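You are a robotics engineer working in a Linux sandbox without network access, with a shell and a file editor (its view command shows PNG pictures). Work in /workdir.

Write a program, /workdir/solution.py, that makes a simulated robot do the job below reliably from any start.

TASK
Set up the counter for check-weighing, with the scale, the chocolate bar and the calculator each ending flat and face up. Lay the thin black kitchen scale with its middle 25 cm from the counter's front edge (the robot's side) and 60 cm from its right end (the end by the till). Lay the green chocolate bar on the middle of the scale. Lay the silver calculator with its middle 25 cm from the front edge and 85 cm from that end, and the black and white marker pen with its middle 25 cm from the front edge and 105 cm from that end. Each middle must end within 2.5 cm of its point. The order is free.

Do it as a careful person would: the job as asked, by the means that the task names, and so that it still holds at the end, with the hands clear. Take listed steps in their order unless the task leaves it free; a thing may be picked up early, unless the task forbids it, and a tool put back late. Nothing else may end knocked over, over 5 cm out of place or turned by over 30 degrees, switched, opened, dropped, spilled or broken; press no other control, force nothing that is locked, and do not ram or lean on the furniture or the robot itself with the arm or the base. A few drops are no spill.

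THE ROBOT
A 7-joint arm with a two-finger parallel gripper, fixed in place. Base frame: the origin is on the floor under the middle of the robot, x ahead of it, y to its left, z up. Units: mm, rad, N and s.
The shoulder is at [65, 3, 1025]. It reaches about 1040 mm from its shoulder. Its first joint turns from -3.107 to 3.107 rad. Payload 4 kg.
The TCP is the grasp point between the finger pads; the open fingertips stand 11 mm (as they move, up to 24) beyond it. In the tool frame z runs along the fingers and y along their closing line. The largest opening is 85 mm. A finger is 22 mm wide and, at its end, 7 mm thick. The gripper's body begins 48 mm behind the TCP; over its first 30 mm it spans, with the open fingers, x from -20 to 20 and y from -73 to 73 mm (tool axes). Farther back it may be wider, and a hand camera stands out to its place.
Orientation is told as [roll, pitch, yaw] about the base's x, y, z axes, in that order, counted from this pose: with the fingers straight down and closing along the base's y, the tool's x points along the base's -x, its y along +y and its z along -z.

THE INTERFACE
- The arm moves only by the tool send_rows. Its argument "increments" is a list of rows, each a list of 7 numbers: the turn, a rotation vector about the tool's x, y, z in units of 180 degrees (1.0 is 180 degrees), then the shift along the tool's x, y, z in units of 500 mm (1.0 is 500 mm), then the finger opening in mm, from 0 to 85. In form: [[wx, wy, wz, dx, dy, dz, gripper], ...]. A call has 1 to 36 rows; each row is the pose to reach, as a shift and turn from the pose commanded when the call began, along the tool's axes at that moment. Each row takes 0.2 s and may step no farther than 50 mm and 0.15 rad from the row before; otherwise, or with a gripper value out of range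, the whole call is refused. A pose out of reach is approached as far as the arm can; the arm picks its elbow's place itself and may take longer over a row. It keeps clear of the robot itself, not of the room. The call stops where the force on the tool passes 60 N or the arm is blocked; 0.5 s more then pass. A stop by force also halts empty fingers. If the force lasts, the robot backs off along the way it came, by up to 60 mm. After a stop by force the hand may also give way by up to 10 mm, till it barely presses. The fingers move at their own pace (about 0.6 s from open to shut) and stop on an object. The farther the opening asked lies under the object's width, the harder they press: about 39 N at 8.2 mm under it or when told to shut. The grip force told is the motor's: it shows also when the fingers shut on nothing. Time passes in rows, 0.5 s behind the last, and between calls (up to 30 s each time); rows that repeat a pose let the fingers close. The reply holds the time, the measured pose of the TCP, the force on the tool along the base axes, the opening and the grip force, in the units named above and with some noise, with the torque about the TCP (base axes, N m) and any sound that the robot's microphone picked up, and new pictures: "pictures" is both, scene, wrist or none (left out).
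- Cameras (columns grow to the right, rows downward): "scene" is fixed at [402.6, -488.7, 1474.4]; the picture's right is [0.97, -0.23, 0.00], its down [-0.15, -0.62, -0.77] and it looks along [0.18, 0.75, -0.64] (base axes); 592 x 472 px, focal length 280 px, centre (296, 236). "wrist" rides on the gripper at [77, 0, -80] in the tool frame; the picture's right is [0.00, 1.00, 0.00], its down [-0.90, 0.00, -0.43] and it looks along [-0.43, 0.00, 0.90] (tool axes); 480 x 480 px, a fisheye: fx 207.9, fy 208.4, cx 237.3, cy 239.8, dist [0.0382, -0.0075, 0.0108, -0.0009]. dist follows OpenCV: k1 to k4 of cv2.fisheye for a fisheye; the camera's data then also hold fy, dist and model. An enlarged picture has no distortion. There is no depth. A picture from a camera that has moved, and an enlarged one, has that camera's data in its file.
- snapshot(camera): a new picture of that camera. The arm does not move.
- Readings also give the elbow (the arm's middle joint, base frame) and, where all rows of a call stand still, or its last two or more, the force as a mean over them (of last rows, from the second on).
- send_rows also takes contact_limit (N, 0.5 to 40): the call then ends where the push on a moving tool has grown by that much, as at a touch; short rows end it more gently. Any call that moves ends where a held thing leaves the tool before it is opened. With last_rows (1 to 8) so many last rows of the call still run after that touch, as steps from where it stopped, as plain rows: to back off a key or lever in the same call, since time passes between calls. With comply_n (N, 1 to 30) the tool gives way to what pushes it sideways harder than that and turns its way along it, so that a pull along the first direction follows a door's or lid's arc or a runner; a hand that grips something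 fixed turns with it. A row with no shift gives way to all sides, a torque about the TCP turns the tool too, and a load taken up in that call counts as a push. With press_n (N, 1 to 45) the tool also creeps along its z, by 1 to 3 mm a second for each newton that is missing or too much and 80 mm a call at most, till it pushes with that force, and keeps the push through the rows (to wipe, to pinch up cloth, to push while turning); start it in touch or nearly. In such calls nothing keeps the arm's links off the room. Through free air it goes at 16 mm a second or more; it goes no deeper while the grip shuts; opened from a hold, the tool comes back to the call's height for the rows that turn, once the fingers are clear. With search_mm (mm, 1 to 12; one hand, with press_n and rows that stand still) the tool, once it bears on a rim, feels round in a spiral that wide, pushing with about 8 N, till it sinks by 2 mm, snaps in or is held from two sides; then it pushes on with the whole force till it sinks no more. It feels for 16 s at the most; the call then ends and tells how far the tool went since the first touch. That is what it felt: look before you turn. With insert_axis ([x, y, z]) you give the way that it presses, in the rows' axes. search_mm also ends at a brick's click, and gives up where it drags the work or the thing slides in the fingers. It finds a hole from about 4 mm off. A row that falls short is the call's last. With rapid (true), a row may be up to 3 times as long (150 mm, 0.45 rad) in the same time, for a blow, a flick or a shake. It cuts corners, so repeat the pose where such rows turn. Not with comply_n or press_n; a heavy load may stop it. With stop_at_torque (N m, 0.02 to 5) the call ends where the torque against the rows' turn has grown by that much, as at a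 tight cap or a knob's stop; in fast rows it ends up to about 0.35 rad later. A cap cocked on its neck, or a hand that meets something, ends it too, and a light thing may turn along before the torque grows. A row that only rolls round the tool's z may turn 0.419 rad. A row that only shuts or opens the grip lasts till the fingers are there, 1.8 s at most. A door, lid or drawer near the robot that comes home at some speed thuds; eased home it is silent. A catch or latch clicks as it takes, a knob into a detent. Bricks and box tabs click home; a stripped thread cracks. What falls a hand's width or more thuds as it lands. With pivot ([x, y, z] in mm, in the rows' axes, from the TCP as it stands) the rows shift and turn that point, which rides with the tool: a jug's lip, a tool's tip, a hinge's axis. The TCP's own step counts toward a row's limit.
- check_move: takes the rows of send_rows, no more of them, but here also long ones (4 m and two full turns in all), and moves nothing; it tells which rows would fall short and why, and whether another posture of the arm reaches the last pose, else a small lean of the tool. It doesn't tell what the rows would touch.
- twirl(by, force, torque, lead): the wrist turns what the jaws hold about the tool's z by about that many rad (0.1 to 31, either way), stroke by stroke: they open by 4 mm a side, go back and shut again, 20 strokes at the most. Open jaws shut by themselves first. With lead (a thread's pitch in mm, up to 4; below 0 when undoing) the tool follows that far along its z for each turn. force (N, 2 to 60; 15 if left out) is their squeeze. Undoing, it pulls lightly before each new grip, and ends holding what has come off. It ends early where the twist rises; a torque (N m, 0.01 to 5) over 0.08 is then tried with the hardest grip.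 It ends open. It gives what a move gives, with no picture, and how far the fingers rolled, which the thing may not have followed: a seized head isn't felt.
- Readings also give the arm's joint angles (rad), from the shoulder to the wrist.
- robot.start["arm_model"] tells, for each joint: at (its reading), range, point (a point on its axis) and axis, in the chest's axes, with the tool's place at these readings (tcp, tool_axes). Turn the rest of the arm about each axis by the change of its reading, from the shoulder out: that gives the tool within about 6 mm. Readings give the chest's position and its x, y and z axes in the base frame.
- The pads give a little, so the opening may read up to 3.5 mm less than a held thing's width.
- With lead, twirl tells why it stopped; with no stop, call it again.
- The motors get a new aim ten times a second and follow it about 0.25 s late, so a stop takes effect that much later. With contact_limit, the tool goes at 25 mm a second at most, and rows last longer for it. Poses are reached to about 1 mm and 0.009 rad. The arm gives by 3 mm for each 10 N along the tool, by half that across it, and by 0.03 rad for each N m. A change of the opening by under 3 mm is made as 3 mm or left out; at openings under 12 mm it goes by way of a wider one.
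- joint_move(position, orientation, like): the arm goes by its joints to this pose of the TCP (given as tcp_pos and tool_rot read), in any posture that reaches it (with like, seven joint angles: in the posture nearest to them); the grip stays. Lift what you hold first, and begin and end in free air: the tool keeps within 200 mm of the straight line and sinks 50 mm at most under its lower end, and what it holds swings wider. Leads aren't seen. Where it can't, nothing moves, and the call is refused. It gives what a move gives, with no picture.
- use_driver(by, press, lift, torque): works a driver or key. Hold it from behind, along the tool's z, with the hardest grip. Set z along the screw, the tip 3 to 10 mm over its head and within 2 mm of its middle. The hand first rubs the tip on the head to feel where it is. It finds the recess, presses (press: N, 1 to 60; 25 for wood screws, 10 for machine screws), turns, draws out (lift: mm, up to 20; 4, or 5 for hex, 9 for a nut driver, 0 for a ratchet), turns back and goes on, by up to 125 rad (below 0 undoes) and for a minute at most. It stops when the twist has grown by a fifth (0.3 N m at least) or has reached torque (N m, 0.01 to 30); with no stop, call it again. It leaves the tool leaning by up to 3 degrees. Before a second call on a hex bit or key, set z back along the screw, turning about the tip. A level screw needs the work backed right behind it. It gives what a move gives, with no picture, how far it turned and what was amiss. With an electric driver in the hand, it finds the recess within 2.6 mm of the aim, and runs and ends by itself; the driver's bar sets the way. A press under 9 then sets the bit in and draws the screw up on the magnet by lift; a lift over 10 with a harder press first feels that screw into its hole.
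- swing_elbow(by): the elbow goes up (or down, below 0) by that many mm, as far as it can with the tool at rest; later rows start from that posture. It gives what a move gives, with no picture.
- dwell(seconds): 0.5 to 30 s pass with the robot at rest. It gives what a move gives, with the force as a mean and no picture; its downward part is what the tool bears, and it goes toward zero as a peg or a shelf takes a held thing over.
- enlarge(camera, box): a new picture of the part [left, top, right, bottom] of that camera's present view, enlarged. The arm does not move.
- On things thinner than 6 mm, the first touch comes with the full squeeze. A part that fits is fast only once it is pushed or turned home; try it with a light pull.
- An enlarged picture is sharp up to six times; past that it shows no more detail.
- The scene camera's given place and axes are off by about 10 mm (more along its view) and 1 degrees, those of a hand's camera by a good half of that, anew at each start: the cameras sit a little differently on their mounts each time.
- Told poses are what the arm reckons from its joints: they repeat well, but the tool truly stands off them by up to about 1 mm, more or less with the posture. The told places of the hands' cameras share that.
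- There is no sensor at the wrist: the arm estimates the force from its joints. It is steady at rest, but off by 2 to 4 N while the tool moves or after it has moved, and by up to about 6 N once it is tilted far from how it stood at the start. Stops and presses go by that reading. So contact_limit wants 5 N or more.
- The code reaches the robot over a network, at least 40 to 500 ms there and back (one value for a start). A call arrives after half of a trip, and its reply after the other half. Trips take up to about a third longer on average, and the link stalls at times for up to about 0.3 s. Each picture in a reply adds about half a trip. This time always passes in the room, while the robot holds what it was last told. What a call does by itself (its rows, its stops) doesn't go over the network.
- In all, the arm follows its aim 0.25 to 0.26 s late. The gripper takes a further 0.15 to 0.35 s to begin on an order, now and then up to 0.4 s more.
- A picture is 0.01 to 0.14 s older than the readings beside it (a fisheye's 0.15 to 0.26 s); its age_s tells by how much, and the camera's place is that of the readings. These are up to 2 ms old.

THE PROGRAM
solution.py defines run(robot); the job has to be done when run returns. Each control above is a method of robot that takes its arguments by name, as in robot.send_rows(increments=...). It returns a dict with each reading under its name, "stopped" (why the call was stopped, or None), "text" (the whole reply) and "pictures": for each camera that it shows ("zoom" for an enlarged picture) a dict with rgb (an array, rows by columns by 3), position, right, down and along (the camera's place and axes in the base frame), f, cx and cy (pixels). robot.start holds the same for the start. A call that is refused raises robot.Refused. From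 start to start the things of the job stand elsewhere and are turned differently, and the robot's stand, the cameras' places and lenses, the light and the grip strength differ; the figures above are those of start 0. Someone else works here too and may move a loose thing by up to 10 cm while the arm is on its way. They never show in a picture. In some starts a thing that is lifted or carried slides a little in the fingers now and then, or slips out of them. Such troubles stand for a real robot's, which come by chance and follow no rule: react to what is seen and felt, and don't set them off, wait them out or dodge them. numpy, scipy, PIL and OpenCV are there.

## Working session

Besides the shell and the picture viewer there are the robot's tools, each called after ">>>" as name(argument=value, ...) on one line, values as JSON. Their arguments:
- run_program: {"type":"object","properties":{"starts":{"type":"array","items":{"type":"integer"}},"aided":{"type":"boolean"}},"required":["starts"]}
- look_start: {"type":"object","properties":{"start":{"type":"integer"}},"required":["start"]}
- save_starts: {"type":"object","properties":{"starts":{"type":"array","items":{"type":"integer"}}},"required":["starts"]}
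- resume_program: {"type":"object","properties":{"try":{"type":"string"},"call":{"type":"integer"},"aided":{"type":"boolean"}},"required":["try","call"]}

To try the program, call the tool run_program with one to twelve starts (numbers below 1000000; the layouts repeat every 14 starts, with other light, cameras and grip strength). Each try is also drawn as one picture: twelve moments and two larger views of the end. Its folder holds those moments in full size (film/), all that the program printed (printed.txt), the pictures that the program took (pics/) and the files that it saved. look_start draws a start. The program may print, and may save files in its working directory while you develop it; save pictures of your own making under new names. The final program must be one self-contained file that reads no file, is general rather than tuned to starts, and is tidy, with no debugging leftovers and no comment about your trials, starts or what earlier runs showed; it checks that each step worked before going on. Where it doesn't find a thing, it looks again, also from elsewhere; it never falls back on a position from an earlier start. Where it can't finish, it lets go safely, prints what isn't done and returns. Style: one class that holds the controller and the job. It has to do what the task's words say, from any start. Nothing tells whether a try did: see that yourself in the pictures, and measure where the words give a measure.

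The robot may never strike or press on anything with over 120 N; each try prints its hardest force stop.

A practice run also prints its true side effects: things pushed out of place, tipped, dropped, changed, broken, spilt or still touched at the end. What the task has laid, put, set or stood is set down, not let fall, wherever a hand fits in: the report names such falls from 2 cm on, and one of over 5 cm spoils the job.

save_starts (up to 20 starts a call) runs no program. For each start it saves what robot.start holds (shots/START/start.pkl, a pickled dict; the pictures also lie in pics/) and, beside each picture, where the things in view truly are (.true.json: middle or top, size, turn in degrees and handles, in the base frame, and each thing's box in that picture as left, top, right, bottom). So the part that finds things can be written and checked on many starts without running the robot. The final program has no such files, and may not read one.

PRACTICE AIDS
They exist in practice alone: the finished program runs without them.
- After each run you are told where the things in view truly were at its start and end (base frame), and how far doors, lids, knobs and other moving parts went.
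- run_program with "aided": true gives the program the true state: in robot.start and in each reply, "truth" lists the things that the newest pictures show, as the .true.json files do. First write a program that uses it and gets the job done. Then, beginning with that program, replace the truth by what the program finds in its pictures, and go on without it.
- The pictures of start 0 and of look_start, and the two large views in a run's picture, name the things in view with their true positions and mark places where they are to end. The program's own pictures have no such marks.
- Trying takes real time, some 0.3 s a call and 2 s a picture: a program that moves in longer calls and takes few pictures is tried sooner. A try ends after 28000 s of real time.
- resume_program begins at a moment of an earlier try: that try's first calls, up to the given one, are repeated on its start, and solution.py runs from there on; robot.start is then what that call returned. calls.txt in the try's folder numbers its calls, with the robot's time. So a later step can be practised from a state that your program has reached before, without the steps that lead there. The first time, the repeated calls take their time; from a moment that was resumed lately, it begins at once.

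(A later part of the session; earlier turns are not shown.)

>>> run_program(starts=[100,101,102,103,104,105,106,107], aided=true)

```text
start 100: the program ran to its end; ended at 179 s after 93 calls; force stops 0; side effects: none; picture: runs/015_start100/film.png
truly, at the start (base frame, mm): kitchen scale middle [505.0, 146.0, 929.0], turned -45.0 degrees; packing counter top [576.0, 470.0, 920.0], turned -45.0 degrees; chocolate bar middle [719.0, -114.0, 926.0], turned -45.0 degrees; calculator middle [295.0, 311.0, 930.0], turned -45.0 degrees; marker pen middle [184.0, 478.0, 929.0], turned -45.0 degrees; kitchen scale tare button middle [483.0, 46.0, 939.0], slid to -0.0 (shut 0.0, open 2.0); cleaning drawer middle [680.0, -55.0, 828.0], slid to 0.0 (shut 0.0, open 250.0)
truly, at the end (base frame, mm): kitchen scale middle [583.0, 240.0, 929.0], turned -46.0 degrees; packing counter top [576.0, 470.0, 920.0], turned -45.0 degrees; chocolate bar middle [585.0, 241.0, 944.0], turned -46.0 degrees; calculator middle [405.0, 420.0, 930.0], turned -45.0 degrees; marker pen middle [261.0, 561.0, 929.0], turned -45.0 degrees; kitchen scale tare button middle [560.0, 140.0, 939.0], slid to -0.0 (shut 0.0, open 2.0)
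truly, parts that move: kitchen scale tare button slides from 0 (shut) to 2 (open) mm: -0 at the start, -0 to -0 on the way, -0 at the end; cleaning drawer slides from 0 (shut) to 250 (open) mm: 0 at the start, 0 to 0 on the way, 0 at the end; stationery drawer slides from 0 (shut) to 250 (open) mm: 0 at the start, 0 to 0 on the way, 0 at the end; spares drawer slides from 0 (shut) to 250 (open) mm: 0 at the start, 0 to 0 on the way, 0 at the end

start 101: the program ran to its end; ended at 222 s after 104 calls; force stops 0; side effects: none; picture: runs/015_start101/film.png
truly, at the start (base frame, mm): kitchen scale middle [472.0, 252.0, 929.0], turned -45.0 degrees; packing counter top [611.0, 506.0, 920.0], turned -45.0 degrees; chocolate bar middle [721.0, 89.0, 926.0], turned -45.0 degrees; calculator middle [353.0, 390.0, 930.0], turned -45.0 degrees; marker pen middle [261.0, 486.0, 929.0], turned -45.0 degrees; spares drawer middle [72.0, 624.0, 828.0], slid to 0.0 (shut 0.0, open 250.0); stationery drawer middle [394.0, 302.0, 828.0], slid to 0.0 (shut 0.0, open 250.0)
truly, at the end (base frame, mm): kitchen scale middle [614.0, 278.0, 929.0], turned -45.0 degrees; packing counter top [611.0, 506.0, 920.0], turned -45.0 degrees; chocolate bar middle [613.0, 279.0, 944.0], turned -45.0 degrees; calculator middle [438.0, 452.0, 930.0], turned -45.0 degrees; marker pen middle [296.0, 594.0, 929.0], turned -45.0 degrees; stationery drawer middle [394.0, 302.0, 828.0], slid to 0.0 (shut 0.0, open 250.0); kitchen scale tare button middle [592.0, 178.0, 939.0], slid to -0.0 (shut 0.0, open 2.0)
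truly, parts that move: spares drawer slides from 0 (shut) to 250 (open) mm: 0 at the start, 0 to 0 on the way, 0 at the end; stationery drawer slides from 0 (shut) to 250 (open) mm: 0 at the start, 0 to 0 on the way, 0 at the end; kitchen scale tare button slides from 0 (shut) to 2 (open) mm: -0 at the start, -0 to -0 on the way, -0 at the end; cleaning drawer slides from 0 (shut) to 250 (open) mm: 0 at the start, 0 to 0 on the way, 0 at the end; stapler arm turns from 0 (shut) to 9 (open) degrees: -0 at the start, -0 to -0 on the way, -0 at the end

start 102: the program ran to its end; ended at 296 s after 156 calls; force stops 0; side effects: none; picture: runs/015_start102/film.png
truly, at the start (base frame, mm): kitchen scale middle [469.0, 317.0, 929.0], turned -45.0 degrees; packing counter top [576.0, 541.0, 920.0], turned -45.0 degrees; chocolate bar middle [776.0, -66.0, 926.0], turned -45.0 degrees; calculator middle [268.0, 429.0, 930.0], turned -45.0 degrees; marker pen middle [82.0, 578.0, 929.0], turned -45.0 degrees; kitchen scale tare button middle [447.0, 218.0, 939.0], slid to -0.0 (shut 0.0, open 2.0); stationery drawer middle [359.0, 337.0, 828.0], slid to 0.0 (shut 0.0, open 250.0)
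truly, at the end (base frame, mm): kitchen scale middle [579.0, 313.0, 929.0], turned -46.0 degrees; packing counter top [576.0, 541.0, 920.0], turned -45.0 degrees; chocolate bar middle [580.0, 314.0, 944.0], turned -46.0 degrees; calculator middle [403.0, 491.0, 930.0], turned -49.0 degrees; marker pen middle [262.0, 632.0, 929.0], turned -45.0 degrees; kitchen scale tare button middle [556.0, 214.0, 939.0], slid to -0.0 (shut 0.0, open 2.0)
truly, parts that move: kitchen scale tare button slides from 0 (shut) to 2 (open) mm: -0 at the start, -0 to -0 on the way, -0 at the end; stationery drawer slides from 0 (shut) to 250 (open) mm: 0 at the start, 0 to 0 on the way, 0 at the end; cleaning drawer slides from 0 (shut) to 250 (open) mm: 0 at the start, 0 to 0 on the way, 0 at the end; stapler arm turns from 0 (shut) to 9 (open) degrees: -0 at the start, -0 to -0 on the way, -0 at the end

start 103: the program ran to its end; ended at 189 s after 112 calls; force stops 0; side effects: none; picture: runs/015_start103/film.png
truly, at the start (base frame, mm): kitchen scale middle [419.0, 267.0, 929.0], turned -45.0 degrees; packing counter top [541.0, 506.0, 920.0], turned -45.0 degrees; chocolate bar middle [674.0, 118.0, 926.0], turned -45.0 degrees; calculator middle [238.0, 407.0, 930.0], turned -45.0 degrees; marker pen middle [105.0, 547.0, 929.0], turned -45.0 degrees; kitchen scale tare button middle [397.0, 168.0, 939.0], slid to -0.0 (shut 0.0, open 2.0); stationery drawer middle [323.0, 302.0, 828.0], slid to 0.0 (shut 0.0, open 250.0)
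truly, at the end (base frame, mm): kitchen scale middle [541.0, 276.0, 929.0], turned -43.0 degrees; packing counter top [541.0, 506.0, 920.0], turned -45.0 degrees; chocolate bar middle [541.0, 276.0, 944.0], turned -44.0 degrees; calculator middle [367.0, 453.0, 930.0], turned -45.0 degrees; marker pen middle [223.0, 595.0, 929.0], turned -45.0 degrees; kitchen scale tare button middle [522.0, 176.0, 939.0], slid to -0.0 (shut 0.0, open 2.0); stationery drawer middle [323.0, 302.0, 828.0], slid to 0.0 (shut 0.0, open 250.0)
truly, parts that move: kitchen scale tare button slides from 0 (shut) to 2 (open) mm: -0 at the start, -0 to -0 on the way, -0 at the end; stationery drawer slides from 0 (shut) to 250 (open) mm: 0 at the start, 0 to 0 on the way, 0 at the end; spares drawer slides from 0 (shut) to 250 (open) mm: 0 at the start, 0 to 0 on the way, 0 at the end; stapler arm turns from 0 (shut) to 9 (open) degrees: -0 at the start, -0 to -0 on the way, -0 at the end

start 104: the program ran to its end; ended at 231 s after 104 calls; force stops 0; side effects: none; picture: runs/015_start104/film.png
truly, at the start (base frame, mm): kitchen scale middle [296.0, -563.0, 929.0], turned -135.0 degrees; packing counter top [576.0, -612.0, 920.0], turned -135.0 degrees; chocolate bar middle [137.0, -922.0, 926.0], turned -135.0 degrees; calculator middle [472.0, -260.0, 930.0], turned -135.0 degrees; marker pen middle [715.0, -60.0, 929.0], turned -135.0 degrees; kitchen scale tare button middle [196.0, -541.0, 939.0], slid to -0.0 (shut 0.0, open 2.0); stationery drawer middle [373.0, -394.0, 828.0], slid to 0.0 (shut 0.0, open 250.0)
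truly, at the end (base frame, mm): kitchen scale middle [346.0, -614.0, 929.0], turned -135.0 degrees; packing counter top [576.0, -612.0, 920.0], turned -135.0 degrees; chocolate bar middle [348.0, -613.0, 944.0], turned -135.0 degrees; calculator middle [524.0, -437.0, 930.0], turned -135.0 degrees; marker pen middle [664.0, -296.0, 929.0], turned -134.0 degrees; stationery drawer middle [373.0, -394.0, 828.0], slid to 0.0 (shut 0.0, open 250.0); kitchen scale tare button middle [247.0, -592.0, 939.0], slid to -0.0 (shut 0.0, open 2.0)
truly, parts that move: kitchen scale tare button slides from 0 (shut) to 2 (open) mm: -0 at the start, -0 to -0 on the way, -0 at the end; stationery drawer slides from 0 (shut) to 250 (open) mm: 0 at the start, 0 to 0 on the way, 0 at the end; cleaning drawer slides from 0 (shut) to 250 (open) mm: 0 at the start, 0 to 0 on the way, 0 at the end; spares drawer slides from 0 (shut) to 250 (open) mm: 0 at the start, 0 to 0 on the way, 0 at the end; stapler arm turns from 0 (shut) to 9 (open) degrees: -0 at the start, -0 to -0 on the way, -0 at the end

start 105: the program ran to its end; ended at 214 s after 118 calls; force stops 0; side effects: none; picture: runs/015_start105/film.png
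truly, at the start (base frame, mm): kitchen scale middle [541.0, 390.0, 929.0], turned -45.0 degrees; packing counter top [611.0, 577.0, 920.0], turned -45.0 degrees; chocolate bar middle [806.0, 98.0, 926.0], turned -45.0 degrees; calculator middle [324.0, 446.0, 930.0], turned -45.0 degrees; marker pen middle [219.0, 557.0, 929.0], turned -45.0 degrees; kitchen scale tare button middle [519.0, 290.0, 939.0], slid to -0.0 (shut 0.0, open 2.0)
truly, at the end (base frame, mm): kitchen scale middle [613.0, 347.0, 929.0], turned -46.0 degrees; packing counter top [611.0, 577.0, 920.0], turned -45.0 degrees; chocolate bar middle [612.0, 346.0, 944.0], turned -46.0 degrees; calculator middle [438.0, 524.0, 930.0], turned -44.0 degrees; marker pen middle [296.0, 663.0, 929.0], turned -45.0 degrees; kitchen scale tare button middle [589.0, 248.0, 939.0], slid to -0.0 (shut 0.0, open 2.0)
truly, parts that move: kitchen scale tare button slides from 0 (shut) to 2 (open) mm: -0 at the start, -0 to -0 on the way, -0 at the end; stationery drawer slides from 0 (shut) to 250 (open) mm: 0 at the start, 0 to 0 on the way, 0 at the end; cleaning drawer slides from 0 (shut) to 250 (open) mm: 0 at the start, 0 to 0 on the way, 0 at the end; spares drawer slides from 0 (shut) to 250 (open) mm: 0 at the start, 0 to 0 on the way, 0 at the end; stapler arm turns from 0 (shut) to 9 (open) degrees: -0 at the start, -0 to -0 on the way, -0 at the end

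start 106: the program ran to its end; ended at 217 s after 115 calls; force stops 0; side effects: none; picture: runs/015_start106/film.png
truly, at the start (base frame, mm): kitchen scale middle [593.0, 478.0, 929.0], turned -45.0 degrees; packing counter top [611.0, 577.0, 920.0], turned -45.0 degrees; chocolate bar middle [753.0, -94.0, 926.0], turned -45.0 degrees; calculator middle [347.0, 387.0, 930.0], turned -45.0 degrees; marker pen middle [196.0, 553.0, 929.0], turned -45.0 degrees
truly, at the end (base frame, mm): kitchen scale middle [617.0, 350.0, 929.0], turned -47.0 degrees; packing counter top [611.0, 577.0, 920.0], turned -45.0 degrees; chocolate bar middle [618.0, 351.0, 944.0], turned -47.0 degrees; calculator middle [440.0, 524.0, 930.0], turned -45.0 degrees; marker pen middle [297.0, 664.0, 929.0], turned -45.0 degrees; kitchen scale tare button middle [592.0, 251.0, 939.0], slid to -0.0 (shut 0.0, open 2.0); stationery drawer middle [394.0, 373.0, 828.0], slid to 0.0 (shut 0.0, open 250.0)
truly, parts that move: kitchen scale tare button slides from 0 (shut) to 2 (open) mm: -0 at the start, -0 to -0 on the way, -0 at the end; stationery drawer slides from 0 (shut) to 250 (open) mm: 0 at the start, 0 to 0 on the way, 0 at the end; cleaning drawer slides from 0 (shut) to 250 (open) mm: 0 at the start, 0 to 0 on the way, 0 at the end; spares drawer slides from 0 (shut) to 250 (open) mm: 0 at the start, 0 to 0 on the way, 0 at the end; stapler arm turns from 0 (shut) to 9 (open) degrees: -0 at the start, -0 to -0 on the way, -0 at the end

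start 107: the program ran to its end; ended at 218 s after 115 calls; force stops 0; side effects: none; picture: runs/015_start107/film.png
truly, at the start (base frame, mm): kitchen scale middle [435.0, 376.0, 929.0], turned -45.0 degrees; packing counter top [576.0, 541.0, 920.0], turned -45.0 degrees; chocolate bar middle [650.0, -56.0, 926.0], turned -45.0 degrees; calculator middle [258.0, 468.0, 930.0], turned -45.0 degrees; marker pen middle [112.0, 560.0, 929.0], turned -45.0 degrees; kitchen scale tare button middle [413.0, 276.0, 939.0], slid to -0.0 (shut 0.0, open 2.0); stationery drawer middle [358.0, 337.0, 828.0], slid to 0.0 (shut 0.0, open 250.0)
truly, at the end (base frame, mm): kitchen scale middle [578.0, 313.0, 929.0], turned -46.0 degrees; packing counter top [576.0, 541.0, 920.0], turned -45.0 degrees; chocolate bar middle [577.0, 314.0, 944.0], turned -46.0 degrees; calculator middle [401.0, 489.0, 930.0], turned -45.0 degrees; marker pen middle [261.0, 629.0, 929.0], turned -45.0 degrees; kitchen scale tare button middle [554.0, 214.0, 939.0], slid to -0.0 (shut 0.0, open 2.0)
truly, parts that move: kitchen scale tare button slides from 0 (shut) to 2 (open) mm: -0 at the start, -0 to -0 on the way, -0 at the end; stationery drawer slides from 0 (shut) to 250 (open) mm: 0 at the start, 0 to 0 on the way, 0 at the end; stapler arm turns from 0 (shut) to 9 (open) degrees: -0 at the start, -0 to -0 on the way, -0 at the end; cleaning drawer slides from 0 (shut) to 250 (open) mm: 0 at the start, 0 to 0 on the way, 0 at the end
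```

```bash
cd /workdir && python3 dev/summ.py 015
```

```text
015_start100 L2 [3.5 3.8 2.6 2.2] cal [ 0.3 2.5 -0.5 -0. ] #93 t=179 push=3 carry=2 minfit 0.89 
015_start101 L3 [1.9 1.  0.5 1.4] cal [ 2. 2. -0.4 0.1] #104 t=221 push=4 carry=2 minfit 0.86 
015_start102 L4 [1.9 3.  2.7 1.4] cal [-2.2 1. -0.7 -0.1] #156 t=296 push=4 carry=5 FAIL=3 doubt=1 srch=4 minfit 0.92 
015_start103 L5 [3.5 0.8 3.4 0. ] cal [-0.5 0.4 -0.6 0.1] #112 t=189 push=4 carry=2 doubt=1 srch=1 minfit 0.5 
015_start104 L6 [1.5 2.  1.4 2.2] cal [-1.6 -0.1 -0.7 0. ] #104 t=230 push=4 carry=2 minfit 0.63 
015_start105 L7 [1.5 0.2 2.4 1.4] cal [ 0. -0.4 -0.5 0. ] #118 t=214 push=4 carry=2 land=2 minfit 0.69 
015_start106 L8 [3.7 2.2 1.5 1.4] cal [ 2.2 2.6 -0.3 0.1] #115 t=216 push=5 carry=2 minfit 0.82 
015_start107 L9 [2.4 2.  0.5 1.4] cal [-1.1 -0.1 -0.2 -0.1] #115 t=218 push=5 carry=2 minfit 0.82 
```

```bash
cd /workdir && ls && wc -l dev/core.py && sed -n 1,420p dev/core.py
```

```text
dev
pics
runs
shots
solution.py
start0
tab.py
1138 dev/core.py
"""Sets up the counter for check-weighing.

The scale and the calculator are too wide for the gripper and are slid with the fingertips; the
bar and the pen are picked up and set down. Everything is measured with the hand camera.

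Geometry is in the counter's frame (mm): the origin is the top's front right corner, x runs to the
right along the front edge, y away from the robot and z up. A thing's pose is (x, y, yaw). A hand
pose is (x, y, z, heading, lean, opening): the heading is the way its camera side faces, and the
fingers lean from straight down toward the heading.
"""
import functools
import heapq
import itertools
from types import SimpleNamespace as Record

import cv2
import numpy as np
from scipy import ndimage
from scipy.optimize import least_squares
from scipy.spatial.transform import Rotation

# A thing's patches are (colour, middle x, middle y, half x, half y) in its own axes; the first one
# gives the edges that are traced. "rims" holds, for its x ends and for its y sides, the height of
# its outline as seen from outside and from across it, and the edge's rounding. "slope" is the rise
# of its top along y. "grip" is the opening to approach it with, its width and the opening that
# holds it. The bar's goal is the middle of the scale.
THINGS = {
    "scale": Record(
        half=np.array([85, 110]), height=21, slope=0, corner=22, rims=[(14, 17, 1), (14, 17, 1)],
        patches=[("dark", 0, 0, 84.5, 109.3), ("thing", 0, 0, 85, 110)],
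        grip=None, goal=(-600, 250)),
    "calculator": Record(
        half=np.array([50, 72.5]), height=20, slope=0.04, corner=12, rims=[(6, 14.5, 3)] * 2,
        patches=[("light", 0, 0, 50, 72.5), ("red", -32, 11, 9, 7)],
        grip=None, goal=(-850, 250)),
    "pen": Record(
        half=np.array([67.5, 10]), height=18, slope=0, corner=5, rims=[(17, 17, 0), (9, 9, 9)],
        patches=[("light", -20.5, 0, 39.5, 8), ("dark", 43, 0, 24.5, 9)],
        grip=(45, 17, 12), goal=(-1050, 250)),
    "bar": Record(
        half=np.array([82.5, 38]), height=13, slope=0, corner=18, rims=[(5, 6, 0), (7, 9, 4)],
        patches=[("green", 0, 0, 82.5, 38)],
        grip=(85, 76, 71.5), goal=None),
}
PLATTER_HEIGHT = 18.0
TOLERANCE = 9.0  # a thing this near its goal is left alone
SIDES = np.array([[1.0, 0.0], [0.0, 1.0], [-1.0, 0.0], [0.0, -1.0]])

USUAL_COUNTER_HEIGHT = 900.0  # only to take the first pictures from
WORK_AREA = np.array([[-1460.0, -80.0], [0.0, 620.0]])
VOXEL = 8.0

OPEN, SHUT = 85.0, 4.0
WRIST_TO_TCP = 309.5
REACH = 715.0  # from the shoulder to the wrist, with some to spare
LEANS = np.arange(0, 1.05, 0.015)
TIP_CLEARANCE = 3.0  # of the fingertips over the surface they work on
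HOVER = 40.0  # of the fingertips before they go down beside a thing
SKIM = 22.0  # the stage after that, just over the things' tops
TRAVEL_HEIGHT = 110.0
LOOK_HEIGHT = 130.0
SURVEY_HEIGHT = 270.0
MARGIN = 5.0  # kept from everything that isn't to be touched


def wrap(angle, period=2 * np.pi):
    return (angle + period / 2) % period - period / 2


def direction(angle):
    return np.stack([np.cos(angle), np.sin(angle)], axis=-1)


def turn(angle):
    return np.column_stack([direction(angle), direction(angle + np.pi / 2)])


def yaw_matrix(angle):
    return Rotation.from_euler("z", angle).as_matrix()


def attitude(heading, lean):
    """The tool's axes as columns."""
    angles = np.stack(np.broadcast_arrays(heading, -lean), axis=-1)
    return Rotation.from_euler("ZY", angles).as_matrix() * [1, -1, -1]


def at_height(xy, z):
    xy = np.asarray(xy, float)
    return np.concatenate([xy, np.broadcast_to(z, xy.shape[:-1])[..., None]], axis=-1)


def grid(low, high, step):
    return np.stack(np.meshgrid(*[np.arange(a, b, step) for a, b in zip(low, high)]), axis=-1)


def ramp(value, zero, one):
    return np.clip((value - zero) / (one - zero), 0, 1)


def raised(pose, height):
    return pose + np.array([0, 0, height, 0, 0, 0])


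def polyline(stops, step):
    """Hand poses through the stops, without the first one, at most step (mm) apart."""
    poses = []
    for a, b in zip(stops, stops[1:]):
        count = max(np.linalg.norm((b - a)[:3]) / step, np.linalg.norm((b - a)[3:5]) / 0.12, 1)
        poses += [np.append(p[:5], b[5]) for p in np.linspace(a, b, int(np.ceil(count)) + 1)[1:]]
    return np.array(poses)


def best_split(position, value):
    """How clearly (0 to 1) the value steps up along position, and where."""
    order = np.argsort(position)
    below = np.cumsum(value[order] - value.mean())[:-1]
    count = np.arange(1, len(value))
    score = -below / np.sqrt(count * count[::-1]) / (value.std() + 1e-6)
    return score.max(), position[order][score.argmax()]


def fingertip(opening):
    """How far the fingertips stand beyond the TCP."""
    return 24.5 - 13.2 * ((max(opening, 12) - 12) / 73) ** 2


def hand_solids(opening, count):
    """The pads, links, palm, camera and wrist as pairs of convex wire frames in tool axes."""
    tip, gap = fingertip(opening), opening / 2
    solids = [  # each a list of sections: z, x from, x to, y from, y to
        [(tip, -11, 11, gap, gap + 8), (tip - 38, -11, 11, gap, gap + 15)],
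        [(tip - 38, -15, 15, gap, gap + 18), (-48, -20, 20, max(gap - 15, 0), min(gap + 42, 73)),
         (-85, -20, 20, 0, 70)],
        [(-56, -20, 20, 0, 40), (-100, -38, 38, 0, 45)],
        [(-70, 55, 100, 0, 25), (-125, 40, 110, 0, 25)],
        [(-120, -72, 50, 0, 48), (-190, -72, 50, 0, 48)],
    ]
    frames = []
    for sections, side in itertools.product(solids, (-1, 1)):
        corners = [(x, side * y, z) for z, *spans in sections for x in spans[:2] for y in spans[2:]]
        frames.append(np.concatenate([np.linspace(a, b, count)
                                      for a, b in itertools.combinations(corners, 2)]))
    return frames


@functools.cache
def hand_points(opening):
    points = np.concatenate(hand_solids(opening, 5))
    return points[np.unique(np.round(points / 7), axis=0, return_index=True)[1]]


@functools.cache
def tcp_offsets(opening, rim, way):
    """For each lean at heading 0, the TCP's place from where the lowered pads meet a thing.

    They touch it below the height rim, with the part that leads along way, or all over if way is
    (0, 0).
    """
    pads = np.concatenate(hand_solids(opening, 50)[:2]) @ attitude(0, LEANS).transpose(0, 2, 1)
    z = TIP_CLEARANCE - pads[..., 2].min(axis=1)
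    lead = np.where(pads[..., 2] + z[:, None] < rim, pads[..., :2] @ way, -np.inf)
    touching = (lead > lead.max(axis=1, keepdims=True) - 1)[..., None]
    return at_height(-(pads[..., :2] * touching).sum(axis=1) / touching.sum(axis=1), z)


def border(name, pose, z):
    """Points all round a thing's footprint."""
    half = THINGS[name].half
    corners = half * np.array([[1, 1], [-1, 1], [-1, -1], [1, -1], [1, 1]])
    points = np.linspace(corners[:-1], corners[1:], 16).reshape(-1, 2)
    return at_height(points @ turn(pose[2]).T + pose[:2], z)


def outside(name, pose, points):
    """How far the points lie outside a thing's footprint."""
    return (np.abs((points[..., :2] - pose[:2]) @ turn(pose[2])) - THINGS[name].half).max(axis=-1)


def underside(name, pose, poses, points):
    """The height of a thing's underside over the points; it may lie or lean on the scale."""
    heights = np.zeros(points.shape[:-1])
    if name in ("bar", "pen") and "scale" in poses:
        if outside("scale", poses["scale"], pose) < 0:
            return heights + PLATTER_HEIGHT
        beyond = outside("scale", poses["scale"], border(name, pose, 0))
        if beyond.min() < -4:
            return PLATTER_HEIGHT * (1 - outside("scale", poses["scale"], points) / beyond.max())
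    return heights


def base_height(name, pose, poses):
    return float(underside(name, pose, poses, pose))


def riders(name, poses):
    """The things that go along with this one because they lie on it."""
    return [other for other, pose in poses.items()
            if name == "scale" and base_height(other, pose, poses) == PLATTER_HEIGHT]


def moved(poses, name, target):
    """The poses after one thing has gone to the target."""
    shift = np.append((target - poses[name])[:2], 0)
    return {**poses, name: target, **{other: poses[other] + shift for other in riders(name, poses)}}


def differ(a, b):
    return np.linalg.norm((a - b)[:2]) > 8 or abs(wrap(a[2] - b[2], np.pi)) > 0.12


class CheckWeighingJob:
    """Finds the counter and the things, then moves them one checked step at a time."""

    def __init__(self, robot):
        self.robot = robot
        self.reading = robot.start
        self.opening = OPEN
        joints = robot.start["arm_model"]["point"]
        self.shoulder_in_base = np.add(robot.start["chest position"], [*joints[0][:2], joints[1][2]])
        self.frame = np.array([0, 0, USUAL_COUNTER_HEIGHT, 0])  # the counter's origin and yaw
        self.mount = np.zeros(6)  # the camera's shift and turn from where it is told to be
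        self.hand_margin = 22  # pixels round the gripper's outline that aren't trusted
        self.counter_tone = None
        self.views = []  # those that the frame and the mount are fitted to
        self.poses = {}
        self.lost = set()
        self.occupied = None  # the voxels that no picture has shown to be empty
        self.clutter = None  # each voxel's distance from whatever else stands on the counter
        self.mishaps = []  # where the fingers began a step that went wrong

    # ---------------------------------------------------------------- the job

    def run(self):
        try:
            if self.find_counter():
                self.find_things()
                self.calibrate()
                for _ in range(3):
                    self.arrange()
                    self.recentre()
                    if not self.displaced(self.look()):
                        break
        except (self.robot.Refused, ValueError) as trouble:
            print("Had to stop:", trouble)
            self.withdraw()
        for name in THINGS:
            if name not in self.poses or name in self.lost:
                print(f"Not done: the {name} wasn't found.")
            elif self.distance_left(name, self.poses) > 2 * TOLERANCE:
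                print(f"Not done: the {name} isn't in its place.")

    def arrange(self):
        """Works until fresh looks show everything in place, or nothing more can be done."""
        checked = set()
        for _ in range(50):
            name, steps = self.next_plan()
            unchecked = [n for n in ([name] if steps else THINGS) if n not in checked]
            if unchecked:
                self.locate(unchecked[0])
                checked.add(unchecked[0])
            elif steps:
                checked = self.carry_out(steps)
            else:
                return

    def carry_out(self, steps):
        """Takes the steps while they turn out as planned; gives the thing last looked at."""
        for step in steps:
            motion = self.approach(step)
            if motion is None:
                break
            before = self.poses[step.name]
            smooth = self.push(motion) if step.side is not None else self.carry(motion, step.name)
            expected = step.target if smooth else before + [*(self.hand() - motion.path[0])[:2], 0]
            self.lift()
            self.poses = moved(self.poses, step.name, expected)
            self.locate(step.name)
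            if not differ(before, self.poses[step.name]):
                self.mishaps.append(motion.path[0, :2])
            if step.name in self.lost or differ(step.target, self.poses[step.name]):
                break
        return {step.name}

    def approach(self, step):
        """Brings the fingers down at the step's start, in stages and with a look at each.

        Gives the step's motion if everything still lies as it was planned for.
        """
        dismissed = set()
        while motion := self.motion(step, self.poses)[0]:
            before = dict(self.poses)
            arrived = self.travel(raised(motion.path[0], HOVER))
            for height in (SKIM, 0, None):
                view = self.look()
                doubts = {(name, "gone") for name in self.displaced(view)}
                if height is not None and not self.landing_is_bare(view, motion.path[0]):
                    doubts.add((step.name, "in the way"))
                if not arrived or doubts - dismissed:
                    break
                if height is None:
                    return motion
                if height and step.side is None and self.refine(step.name, view):
                    motion = self.motion(step, self.poses)[0] or motion
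                    self.travel(raised(motion.path[0], HOVER))
                arrived = self.lower(raised(motion.path[0], height))
            self.lift()
            doubted = {name for name, _ in doubts - dismissed} or {step.name}
            for name in doubted:
                self.locate(name)
            if doubted & self.lost or any(differ(before[n], self.poses[n]) for n in before):
                return None
            if not arrived:
                self.mishaps.append(motion.path[0, :2])
                return None
            dismissed |= doubts
        return None

    def lower(self, pose):
        """Takes the fingers down to the pose unless they meet something on the way."""
        self.follow(polyline([self.hand(), pose], 4), contact_limit=6)
        return abs(self.hand()[2] - pose[2]) < 3 and self.is_at(pose)

    def lift(self):
        self.follow([self.within_reach(p)
                     for p in polyline([self.hand(), raised(self.hand(), HOVER)], 15)])

    def push(self, motion):
        smooth = self.follow(motion.path[1:], contact_limit=25)
        away = motion.path[0, :2] - motion.path[1, :2]
        self.follow([self.hand() + [*(5 * away / np.linalg.norm(away)), 2, 0, 0, 0]])
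        return smooth

    def carry(self, motion, name):
        wide, width, tight = THINGS[name].grip
        self.set_fingers(tight)
        smooth = abs(self.reading["grip_width"] - width) < 4 and self.is_holding()
        smooth = smooth and self.follow(motion.path[1:-1])
        if self.is_holding():
            here = self.hand()
            below = motion.path[-1] if smooth else raised(here, motion.path[0, 2] - here[2])
            self.follow(polyline([here, raised(below, -3)], 2), contact_limit=6)
        self.set_fingers(wide)
        return smooth

    def is_holding(self):
        return self.reading["gripper_force"] > 3

    def withdraw(self):
        """Sets down whatever the fingers hold and lifts them clear."""
        if self.is_holding():
            self.follow(polyline([self.hand(), raised(self.hand(), -50)], 2), contact_limit=6)
            self.set_fingers(min(self.reading["grip_width"] + 25, OPEN))
        self.follow(polyline([self.hand(), raised(self.hand(), 80)], 20))

    # ---------------------------------------------------------------- moving the arm

    def hand_in_base(self):
        axes = Rotation.from_euler("xyz", self.reading["tool_rot"]).as_matrix() * [-1, 1, -1]
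        return axes, np.array(self.reading["tcp_pos"])

    def to_counter(self, axes, point):
        back = yaw_matrix(-self.frame[3])
        return back @ axes, back @ (point - self.frame[:3])

    def shoulder(self):
        return self.to_counter(np.eye(3), self.shoulder_in_base)[1]

    def azimuth(self, point):
        offset = np.asarray(point)[..., :2] - self.shoulder()[:2]
        return np.pi / 2 - np.arctan2(offset[..., 0], offset[..., 1])

    def hand(self):
        """The hand's pose, its heading counted the way the wrist is wound."""
        axes, tcp = self.to_counter(*self.hand_in_base())
        wound = self.azimuth(tcp) + self.reading["joint angles"][6]
        heading = wound + wrap(np.arctan2(axes[0, 1], -axes[1, 1]) - wound)
        return np.array([*tcp, heading, np.arctan2(axes[2, 0], -axes[2, 2]), self.opening])

    def is_at(self, pose):
        error = self.hand() - pose
        return np.linalg.norm(error[:3]) < 8 and np.abs(wrap(error[3:5])).max() < 0.08

    def wrist_offset(self, poses):
        """From the shoulder to the wrist."""
        heading, lean = poses[..., 3], poses[..., 4]
        fingers = at_height(direction(heading) * np.sin(lean)[..., None], -np.cos(lean))
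        return poses[..., :3] - WRIST_TO_TCP * fingers - self.shoulder()

    def within_reach(self, pose):
        """The pose, drawn toward the robot as far as it takes to reach it."""
        wrist = self.wrist_offset(pose)
        allowed = np.sqrt((REACH + 14) ** 2 - wrist[2] ** 2)
        excess = max(1 - allowed / np.linalg.norm(wrist[:2]), 0)
        return pose - np.r_[wrist[:2] * excess, 0, 0, 0, 0]

    def follow(self, path, **options):
        """Sends the hand through the poses; tells whether it got to the last."""
        for start in range(0, len(path), 36):
            axes, tcp = self.to_counter(*self.hand_in_base())
            rows = [[*(Rotation.from_matrix(axes.T @ attitude(*pose[3:5])).as_rotvec() / np.pi),
                     *((pose[:3] - tcp) @ axes / 500), pose[5]] for pose in path[start:start + 36]]
            self.reading = self.robot.send_rows(increments=np.array(rows).tolist(), **options)
            self.opening = rows[-1][6]
            if self.reading["stopped"]:
                return False
        return self.is_at(path[-1])

    def set_fingers(self, opening):
        self.reading = self.robot.send_rows(increments=[[0, 0, 0, 0, 0, 0, float(opening)]])
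        self.opening = opening

    def glide(self, pose):
        """Moves to the pose, over the top of the low things unless it is very near."""
        stops = [self.hand(), pose]
        if np.linalg.norm((stops[0] - pose)[:4] * [1, 1, 1, 50]) > 15:
            stops[1:1] = [raised(stop, max(TRAVEL_HEIGHT - stop[2], 0)) for stop in stops]
        return self.follow([self.within_reach(p) for p in polyline(stops, 35)])

    def travel(self, pose):
```

```bash
cd /workdir && sed -n 420,790p dev/core.py
```

```text
    def travel(self, pose):
        """Takes the empty hand to the pose, by way of the middle if the arm has wound itself up."""
        if abs(self.reading["joint angles"][2]) < 0.9 and self.glide(pose):
            return True
        self.recentre()
        return self.glide(pose)

    def recentre(self):
        """Goes to a pose high over the front edge, straight ahead, with the elbow up."""
        pose = np.array([*(self.shoulder()[:2] + [0, 410]), SURVEY_HEIGHT, np.pi / 2, 0.12, OPEN])
        here = self.hand()
        if here[2] < 170:
            self.follow([self.within_reach(p) for p in polyline([here, raised(here, 170 - here[2])], 35)])
        forward = yaw_matrix(self.frame[3])
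        angles = Rotation.from_matrix(forward @ attitude(*pose[3:5]) * [-1, 1, -1]).as_euler("xyz")
        for _ in range(2):
            try:
                self.reading = self.robot.joint_move(
                    position=(forward @ pose[:3] + self.frame[:3]).tolist(),
                    orientation=angles.tolist(),
                    like=[float(wrap(self.frame[3] + np.pi / 2)), 0.1, 0, 1.3, 0, 1.5, 0])
                break
            except self.robot.Refused:
                here = self.hand()
                heading = here[3] - self.azimuth(here) + np.pi / 2
                self.glide(np.array([*pose[:3], heading, *pose[4:]]))
        if self.opening != OPEN or not self.is_at(pose):
            self.glide(pose)

    # ---------------------------------------------------------------- planning

    @staticmethod
    def goal(name, poses):
        return np.array(THINGS[name].goal or poses.get("scale", THINGS["scale"].goal)[:2])

    def distance_left(self, name, poses):
        return np.linalg.norm(self.goal(name, poses) - poses[name][:2])

    def work_left(self, name, poses):
        """About how many steps the thing is from its goal."""
        distance = self.distance_left(name, poses)
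        if distance <= TOLERANCE:
            return 0
        if THINGS[name].grip:
            return 1 + distance / 1000
        legs = (self.goal(name, poses) - poses[name][:2]) @ turn(poses[name][2])
        return (np.abs(legs) > 6).sum() + distance / 1000

    def next_plan(self):
        """The first thing out of place that can be brought to its goal, and the steps for that."""
        poses = {name: pose for name, pose in self.poses.items() if name not in self.lost}
        for name in THINGS:
            if name in poses and self.work_left(name, poses) and (steps := self.plan(name, poses)):
                return name, steps
        return None, []

    def plan(self, name, poses):
        """A best-first search over the thing's steps and those of the things in its way."""
        queue, order, seen = [], itertools.count(), set()

        def enqueue(cost, poses, steps, untried=None):
            after = moved(poses, untried.name, untried.target) if untried else poses
            estimate = cost + (1 + untried.extra if untried else 0)
            estimate += 1.3 * sum(self.work_left(n, after) for n in after)
            heapq.heappush(queue, (estimate, next(order), cost, poses, steps, untried))

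        def expand(mover, cost, poses, steps):
            key = (mover, *np.round(np.concatenate(list(poses.values())) / ([5, 5, 0.2] * len(poses))))
            if key not in seen:
                seen.add(key)
                for step in self.options(mover, poses):
                    enqueue(cost, poses, steps, step)

        enqueue(0, poses, [])
        for _ in range(800):
            if not queue:
                break
            _, _, cost, poses, steps, untried = heapq.heappop(queue)
            if untried is None:
                if not self.work_left(name, poses):
                    return steps
                expand(name, cost, poses, steps)
                continue
            motion, blockers = self.motion(untried, poses)
            if motion:
                enqueue(cost + 1 + untried.extra + motion.cost,
                        moved(poses, untried.name, untried.target), steps + [untried])
            for blocker in blockers & poses.keys():
                expand(blocker, cost, poses, steps)
        return []

    def options(self, name, poses):
        """The steps worth trying: pushes along the thing's own axes, and carries (side None)."""
        pose, goal, steps = poses[name], self.goal(name, poses), []
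        ways = SIDES @ turn(pose[2]).T
        if not THINGS[name].grip:
            steps += [(side, pose + [*(way * distance), 0], 0) for side, way in enumerate(ways)
                      for distance in ((goal - pose[:2]) @ way, 50, 100) if distance > 6]
        else:
            if name != "bar" or ("scale" in poses and not self.work_left("scale", poses)):
                tidy = poses["scale"][2] if name == "bar" else 0
                for yaw, extra in ((tidy, 0), (pose[2], 0.3), (self.azimuth(goal), 0.6)):
                    steps.append((None, np.r_[goal, pose[2] + wrap(yaw - pose[2], np.pi)], extra))
            steps += [(None, pose + [*(way * 90), 0], 0.3) for way in ways]
            if not base_height(name, pose, poses):
                steps += [(side, pose + [*(ways[side] * distance), 0], 0.3)
                          for side in (1, 3) for distance in (50, 100)]
        return [Record(name=name, side=side, target=target, extra=extra)
                for side, target, extra in steps
                if target[1] >= min(pose[1], 70) and target[0] <= max(pose[0] + 15, -120)]

    def motion(self, step, poses):
        """The best clear way to take the step, if any, and what blocked the better ones."""
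        candidates = list((self.carries if step.side is None else self.pushes)(step, poses))
        for motion in candidates:
            motion.cost += sum(2 for spot in self.mishaps
                               if np.linalg.norm(spot - motion.path[0, :2]) < 12)
        blockers = set()
        for motion in sorted(candidates, key=lambda m: m.cost):
            blocker = next(filter(None, (self.blocker(poses, *check) for check in motion.checks())), None)
            if blocker is None:
                return motion, blockers
            blockers.add(blocker)
        return None, blockers

    def leaning_poses(self, contacts, headings, offsets, opening):
        """For each contact and each lean: the hand's pose, and whether the arm can take it."""
        headings = np.broadcast_to(headings, len(contacts))
        headings = headings + wrap(headings[0] - self.azimuth(contacts[0])) \
            - (headings[0] - self.azimuth(contacts[0]))
        poses = np.zeros((len(contacts), len(LEANS), 6))
        poses[..., :3] = contacts[:, None] + offsets @ yaw_matrix(headings).transpose(0, 2, 1)
        poses[..., 3], poses[..., 4], poses[..., 5] = headings[:, None], LEANS, opening
        possible = np.linalg.norm(self.wrist_offset(poses), axis=2) < REACH
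        return poses, possible & (np.abs(headings - self.azimuth(contacts)) < 2.3)[:, None]

    def pushes(self, step, poses):
        """Ways to push with two fingers side by side or, for a short way, with shut fingers.

        The hand leans as little as the reach allows at each point, and never toward the thing.
        """
        name, pose, thing = step.name, poses[step.name], THINGS[step.name]
        bearing = pose[2] + step.side * np.pi / 2
        way, across = turn(bearing).T
        depth, width = np.roll(thing.half, step.side)
        distance = (step.target - pose)[:2] @ way
        rim = thing.rims[step.side % 2][1] - thing.slope * depth * SIDES[step.side, 1]
        edge = pose[:2] - way * depth
        grips = [(opening, share * opening, bearing + back,
                  (OPEN - opening) / 200 + abs(share) + back / 20)
                 for opening in (OPEN, 55, 25) for share in (0, -0.3, 0.3) for back in (0, np.pi)
                 if (abs(share) + 0.5) * opening + 14 < width - thing.corner / 2 + 4]
        if distance < 56:
            outward = bearing + round(wrap(self.azimuth(edge) - bearing), 1)
            grips += [(SHUT, share * width, outward, 0.6 + 3 * abs(share)) for share in (0, -0.6, 0.6)]
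        run = np.linspace(-10, distance, max(min(int(abs(distance) / 4) + 4, 37), 4))
        for opening, offset, heading, cost in grips:
            lead = tuple(direction(bearing - heading).round(3))
            contacts = at_height(edge + across * offset + np.outer(run, way), 0)
            hands, possible = self.leaning_poses(contacts, heading, tcp_offsets(opening, rim, lead), opening)
            if lead[0] > 0.3:
                possible[:, 1:] = False
            path = hands[np.arange(len(run)), possible.argmax(axis=1)]
            if not possible.any(axis=1).all() or (path[:, 4].mean() > 0.65 and distance > 56):
                continue

            def checks(path=path):
                sweep = np.concatenate([border(name, pose + [*(way * s), 0], 1)
                                        for s in np.arange(distance, 0, -12)] + [border(name, pose, 1)])
                yield sweep, [name, *riders(name, poses)], border(name, pose, 1)
                yield self.swept(path[0], path[-1], *path[::4]), [name]

            yield Record(path=path, cost=cost + path[:, 4].max(), checks=checks)

    def carries(self, step, poses):
        """Ways to grip the thing across its width and carry it low, at one lean throughout."""
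        name, start, thing = step.name, poses[step.name], THINGS[step.name]
        wide, width, tight = thing.grip
        ends = [start, step.target]
        bases = [base_height(name, end, poses) for end in ends]
        exempt = [[name, "scale"] if base == PLATTER_HEIGHT else [name] for base in bases]
        routes = [(ends, 0.6)]
        if bases[1] and not bases[0]:  # come in end first, clear of the scale's button
            middle, axes = poses["scale"][:2], turn(poses["scale"][2])
            x, y = (start[:2] - middle) @ axes
            gates = [(np.copysign(max(abs(x), 175), x), y), (np.copysign(175, x), np.clip(y, -25, 25))]
            gates = [np.append(middle + axes @ gate, step.target[2]) for gate in gates[int(abs(x) > 175):]]
            routes.append(([start, *gates, step.target], 0))
        for route, route_cost in routes:
            track = np.concatenate([start[None]] + [
                np.linspace(a, b, int(np.linalg.norm((b - a) * [1, 1, 150]) / 18) + 2)[1:]
                for a, b in zip(route, route[1:])])
            borders = np.array([border(name, pose, 0) for pose in track])
            floor = np.zeros(len(track))
            for other in poses.keys() - {name}:
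                top = base_height(other, poses[other], poses) + THINGS[other].height
                floor = np.maximum(floor, top * (outside(other, poses[other], borders).min(axis=1) < 30))
            track = np.concatenate([track[:1], track[:1], track, track[-1:]])
            heights = np.r_[bases[0], bases[0] + 5, floor + 12, bases[1]]
            for offset, back in itertools.product((0, -18, 18), (0, np.pi)):
                contacts = at_height(track[:, :2] + offset * direction(track[:, 2]), heights)
                hands, possible = self.leaning_poses(
                    contacts, track[:, 2] + back, tcp_offsets(width, thing.height, (0, 0)), tight)
                leans = np.flatnonzero(possible.all(axis=0) & (LEANS < 0.8))
                if not len(leans):
                    continue
                path = hands[:, leans[0]].copy()
                path[0, 5] = wide

                def checks(path=path, borders=borders):
                    for hand, ignored in zip(path[[0, -1]], exempt):
                        yield self.swept(np.r_[hand[:5], wide]), ignored
                    yield border(name, step.target, bases[1] + 1), exempt[1]
                    yield (borders + [0, 0, 12]).reshape(-1, 3), poses, border(name, start, 12)
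                    yield self.swept(*path[2:-1:3], ends=0), poses

                sideways = np.abs(path[:, 3] - self.azimuth(path)).max()
                yield Record(path=path, checks=checks,
                             cost=route_cost + abs(offset) / 40 + path[0, 4] + sideways / 10)

    def swept(self, *hands, ends=2):
        """Points on the hand at the poses, and on its way up from the first few of them."""
        above = [self.within_reach(raised(hand, height)) for hand in hands[:ends]
                 for height in (HOVER / 2, HOVER, max(TRAVEL_HEIGHT - hand[2], 0))]
        return np.concatenate([hand_points(hand[5]) @ attitude(*hand[3:5]).T + hand[:3]
                               for hand in [*hands, *above]])

    def gaps(self, poses, points, ignored=()):
        """How near the points come to the clutter and to each thing."""
        cells = ((points - [*WORK_AREA[0], 0]) / VOXEL)[:, [1, 0, 2]]
        gaps = {"clutter": ndimage.map_coordinates(self.clutter, cells.T, order=1, mode="nearest").min()}
        for name in poses.keys() - set(ignored):
            top = base_height(name, poses[name], poses) + THINGS[name].height
            gaps[name] = np.maximum(outside(name, poses[name], points), points[:, 2] - top).min()
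        return gaps

    def blocker(self, poses, points, ignored, before=None):
        """What the points come too near; what was that near before may stay so."""
        earlier = {} if before is None else self.gaps(poses, before, ignored)
        for name, gap in sorted(self.gaps(poses, points, ignored).items()):
            if gap < min(MARGIN, earlier.get(name, np.inf) - 2):
                return name
        return None

    # ---------------------------------------------------------------- looking around

    def look(self):
        view = self.snapshot()
        self.sort_colours(view)
        if self.occupied is not None:
            self.carve([view])
        return view

    def look_along_edge(self, places):
        """Takes a picture from high up at each place (along and from the front edge)."""
        views = []
        for along, depth in places:
            place = np.array([self.shoulder()[0] + along, depth])
            self.travel(self.within_reach(np.array([*place, SURVEY_HEIGHT, self.azimuth(place), 0.4, OPEN])))
            views.append(self.snapshot())
        return views

    def look_at(self, point, swing=0.0):
        """Takes a picture from above the point; swing turns the hand from facing outward."""
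        heading = self.azimuth(point) + swing
        for lean in np.arange(0.15, 0.65, 0.05):
            pose = np.array([*(point[:2] - direction(heading) * (55 - 90 * (lean - 0.15))),
                             LOOK_HEIGHT, heading, lean, OPEN])
            if np.linalg.norm(self.wrist_offset(pose)) < REACH:
                break
        pose = self.within_reach(pose)
        for _ in range(10):
            if self.gaps({}, self.swept(pose, ends=0))["clutter"] > 3 * MARGIN:
                break
            pose[:3] += at_height(-20 * direction(self.azimuth(pose)), 10)
        self.travel(pose)
        return self.look()

    def find_counter(self):
        """Finds the top's front edge, its height and its right end."""
        for swing in (0, 1.2, -1.2):
            if swing:
                here = self.hand()
                self.glide(np.array([*here[:2], SURVEY_HEIGHT, self.azimuth(here) + swing, 0.3, OPEN]))
            view = self.snapshot()
            if self.find_front_edge([view], view.place[:2] + grid((-400, -400), (400, 400), 8)) > 0.5:
                break
        for places in ([(400, 80), (-330, 80)], [(520, 120), (-150, 120)]):
            self.recentre()
            self.views += [self.snapshot(), *self.look_along_edge(places)]
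            self.find_level()
            strip = grid((-550, -150), (550, 200), 8) + [self.shoulder()[0], 0]
            if self.find_front_edge(self.views, strip) > 0.45 and self.find_right_end() > 0.5:
                self.refresh_views()
                for span in (40, 12):
                    self.adjust(span, level=self.frame[2])
                return True
        print("The counter's edges weren't found.")
        return False

    def find_things(self, level=None):
        """Searches the pictures so far for the things, and fits everything to them."""
        self.refresh_views()
        for name in THINGS:
            score, pose = self.search(name, self.views)
            if score > 0.4:
                self.poses[name] = pose
        for span in (14, 6, 4):
            self.adjust(span, level)
        self.map_clutter()

    def calibrate(self):
        """Fixes the camera's mount and the counter's frame by two side views and a touch."""
        for swing in (1.4, -1.4):
            place = np.array([self.shoulder()[0] - 40 * swing, 150])
            self.views.append(self.look_at(place, swing))
        self.find_things()
        self.find_things(self.touch_counter())
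        self.hand_margin = 7
        self.map_clutter()
        self.views.clear()

    def touch_counter(self):
        """The top's height in the base frame, felt with the fingertips at a bare spot."""
        spots = grid((-240, 70), (250, 230), 40).reshape(-1, 2) + [self.shoulder()[0], 0]
        hands = [np.array([*spot, fingertip(OPEN), self.azimuth(spot), 0, OPEN]) for spot in spots]
        hands.sort(key=lambda h: abs(np.linalg.norm(self.wrist_offset(h)[:2]) - 500) / 10
                   - min(*self.gaps(self.poses, self.swept(h, ends=0)).values(), 70))
        for hand in hands[:12:2]:
            if self.travel(raised(hand, 50)) and self.landing_is_bare(self.look(), hand):
                self.follow(polyline([self.hand(), raised(hand, -30)], 2.3), contact_limit=6)
                touched, height = self.reading["stopped"], self.hand()[2] - fingertip(OPEN)
                self.follow(polyline([self.hand(), raised(hand, 50)], 25))
                if touched and abs(height) < 25:
                    return self.frame[2] + height
        return None

    def locate(self, name):
        """Measures the thing from close by; where it isn't, searches again from other places."""
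        self.lost.discard(name)
        needed = 0.6
        for swing in (0, 0, 1.0, None, 0, None, -1.0):
            if swing is None:
                views = self.look_along_edge([(0, 60), (380, 110), (-380, 110)])
                for view in views:
                    self.sort_colours(view)
            elif name in self.poses:
                views = [self.look_at(self.poses[name], swing)]
                if self.refine(name, views[0], needed):
                    return
            else:
                continue
            score, pose = self.search(name, views)
            if score > 0.4:
                self.poses[name] = pose
                needed = 0.4  # the colours vouch for this pose, so one edge may be unclear
        self.lost.add(name)

    def refine(self, name, view, needed=0.6):
        """Takes over the pose that fits the picture, if one near the expected pose does."""
        pose, support = self.fit(name, self.poses[name], view)
        if support < needed or self.bare_share(name, pose, view) > 0.1:
            return False
        self.poses[name] = pose
        return True

    def bare_share(self, name, pose, view):
        """How much bare counter the picture shows where the thing's top should be."""
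        half = np.maximum(THINGS[name].half - 7, 2)
        points = grid(-half, half + 1, 4) @ turn(pose[2]).T + pose[:2]
        points = at_height(points, base_height(name, pose, self.poses) + THINGS[name].rims[1][1])
```

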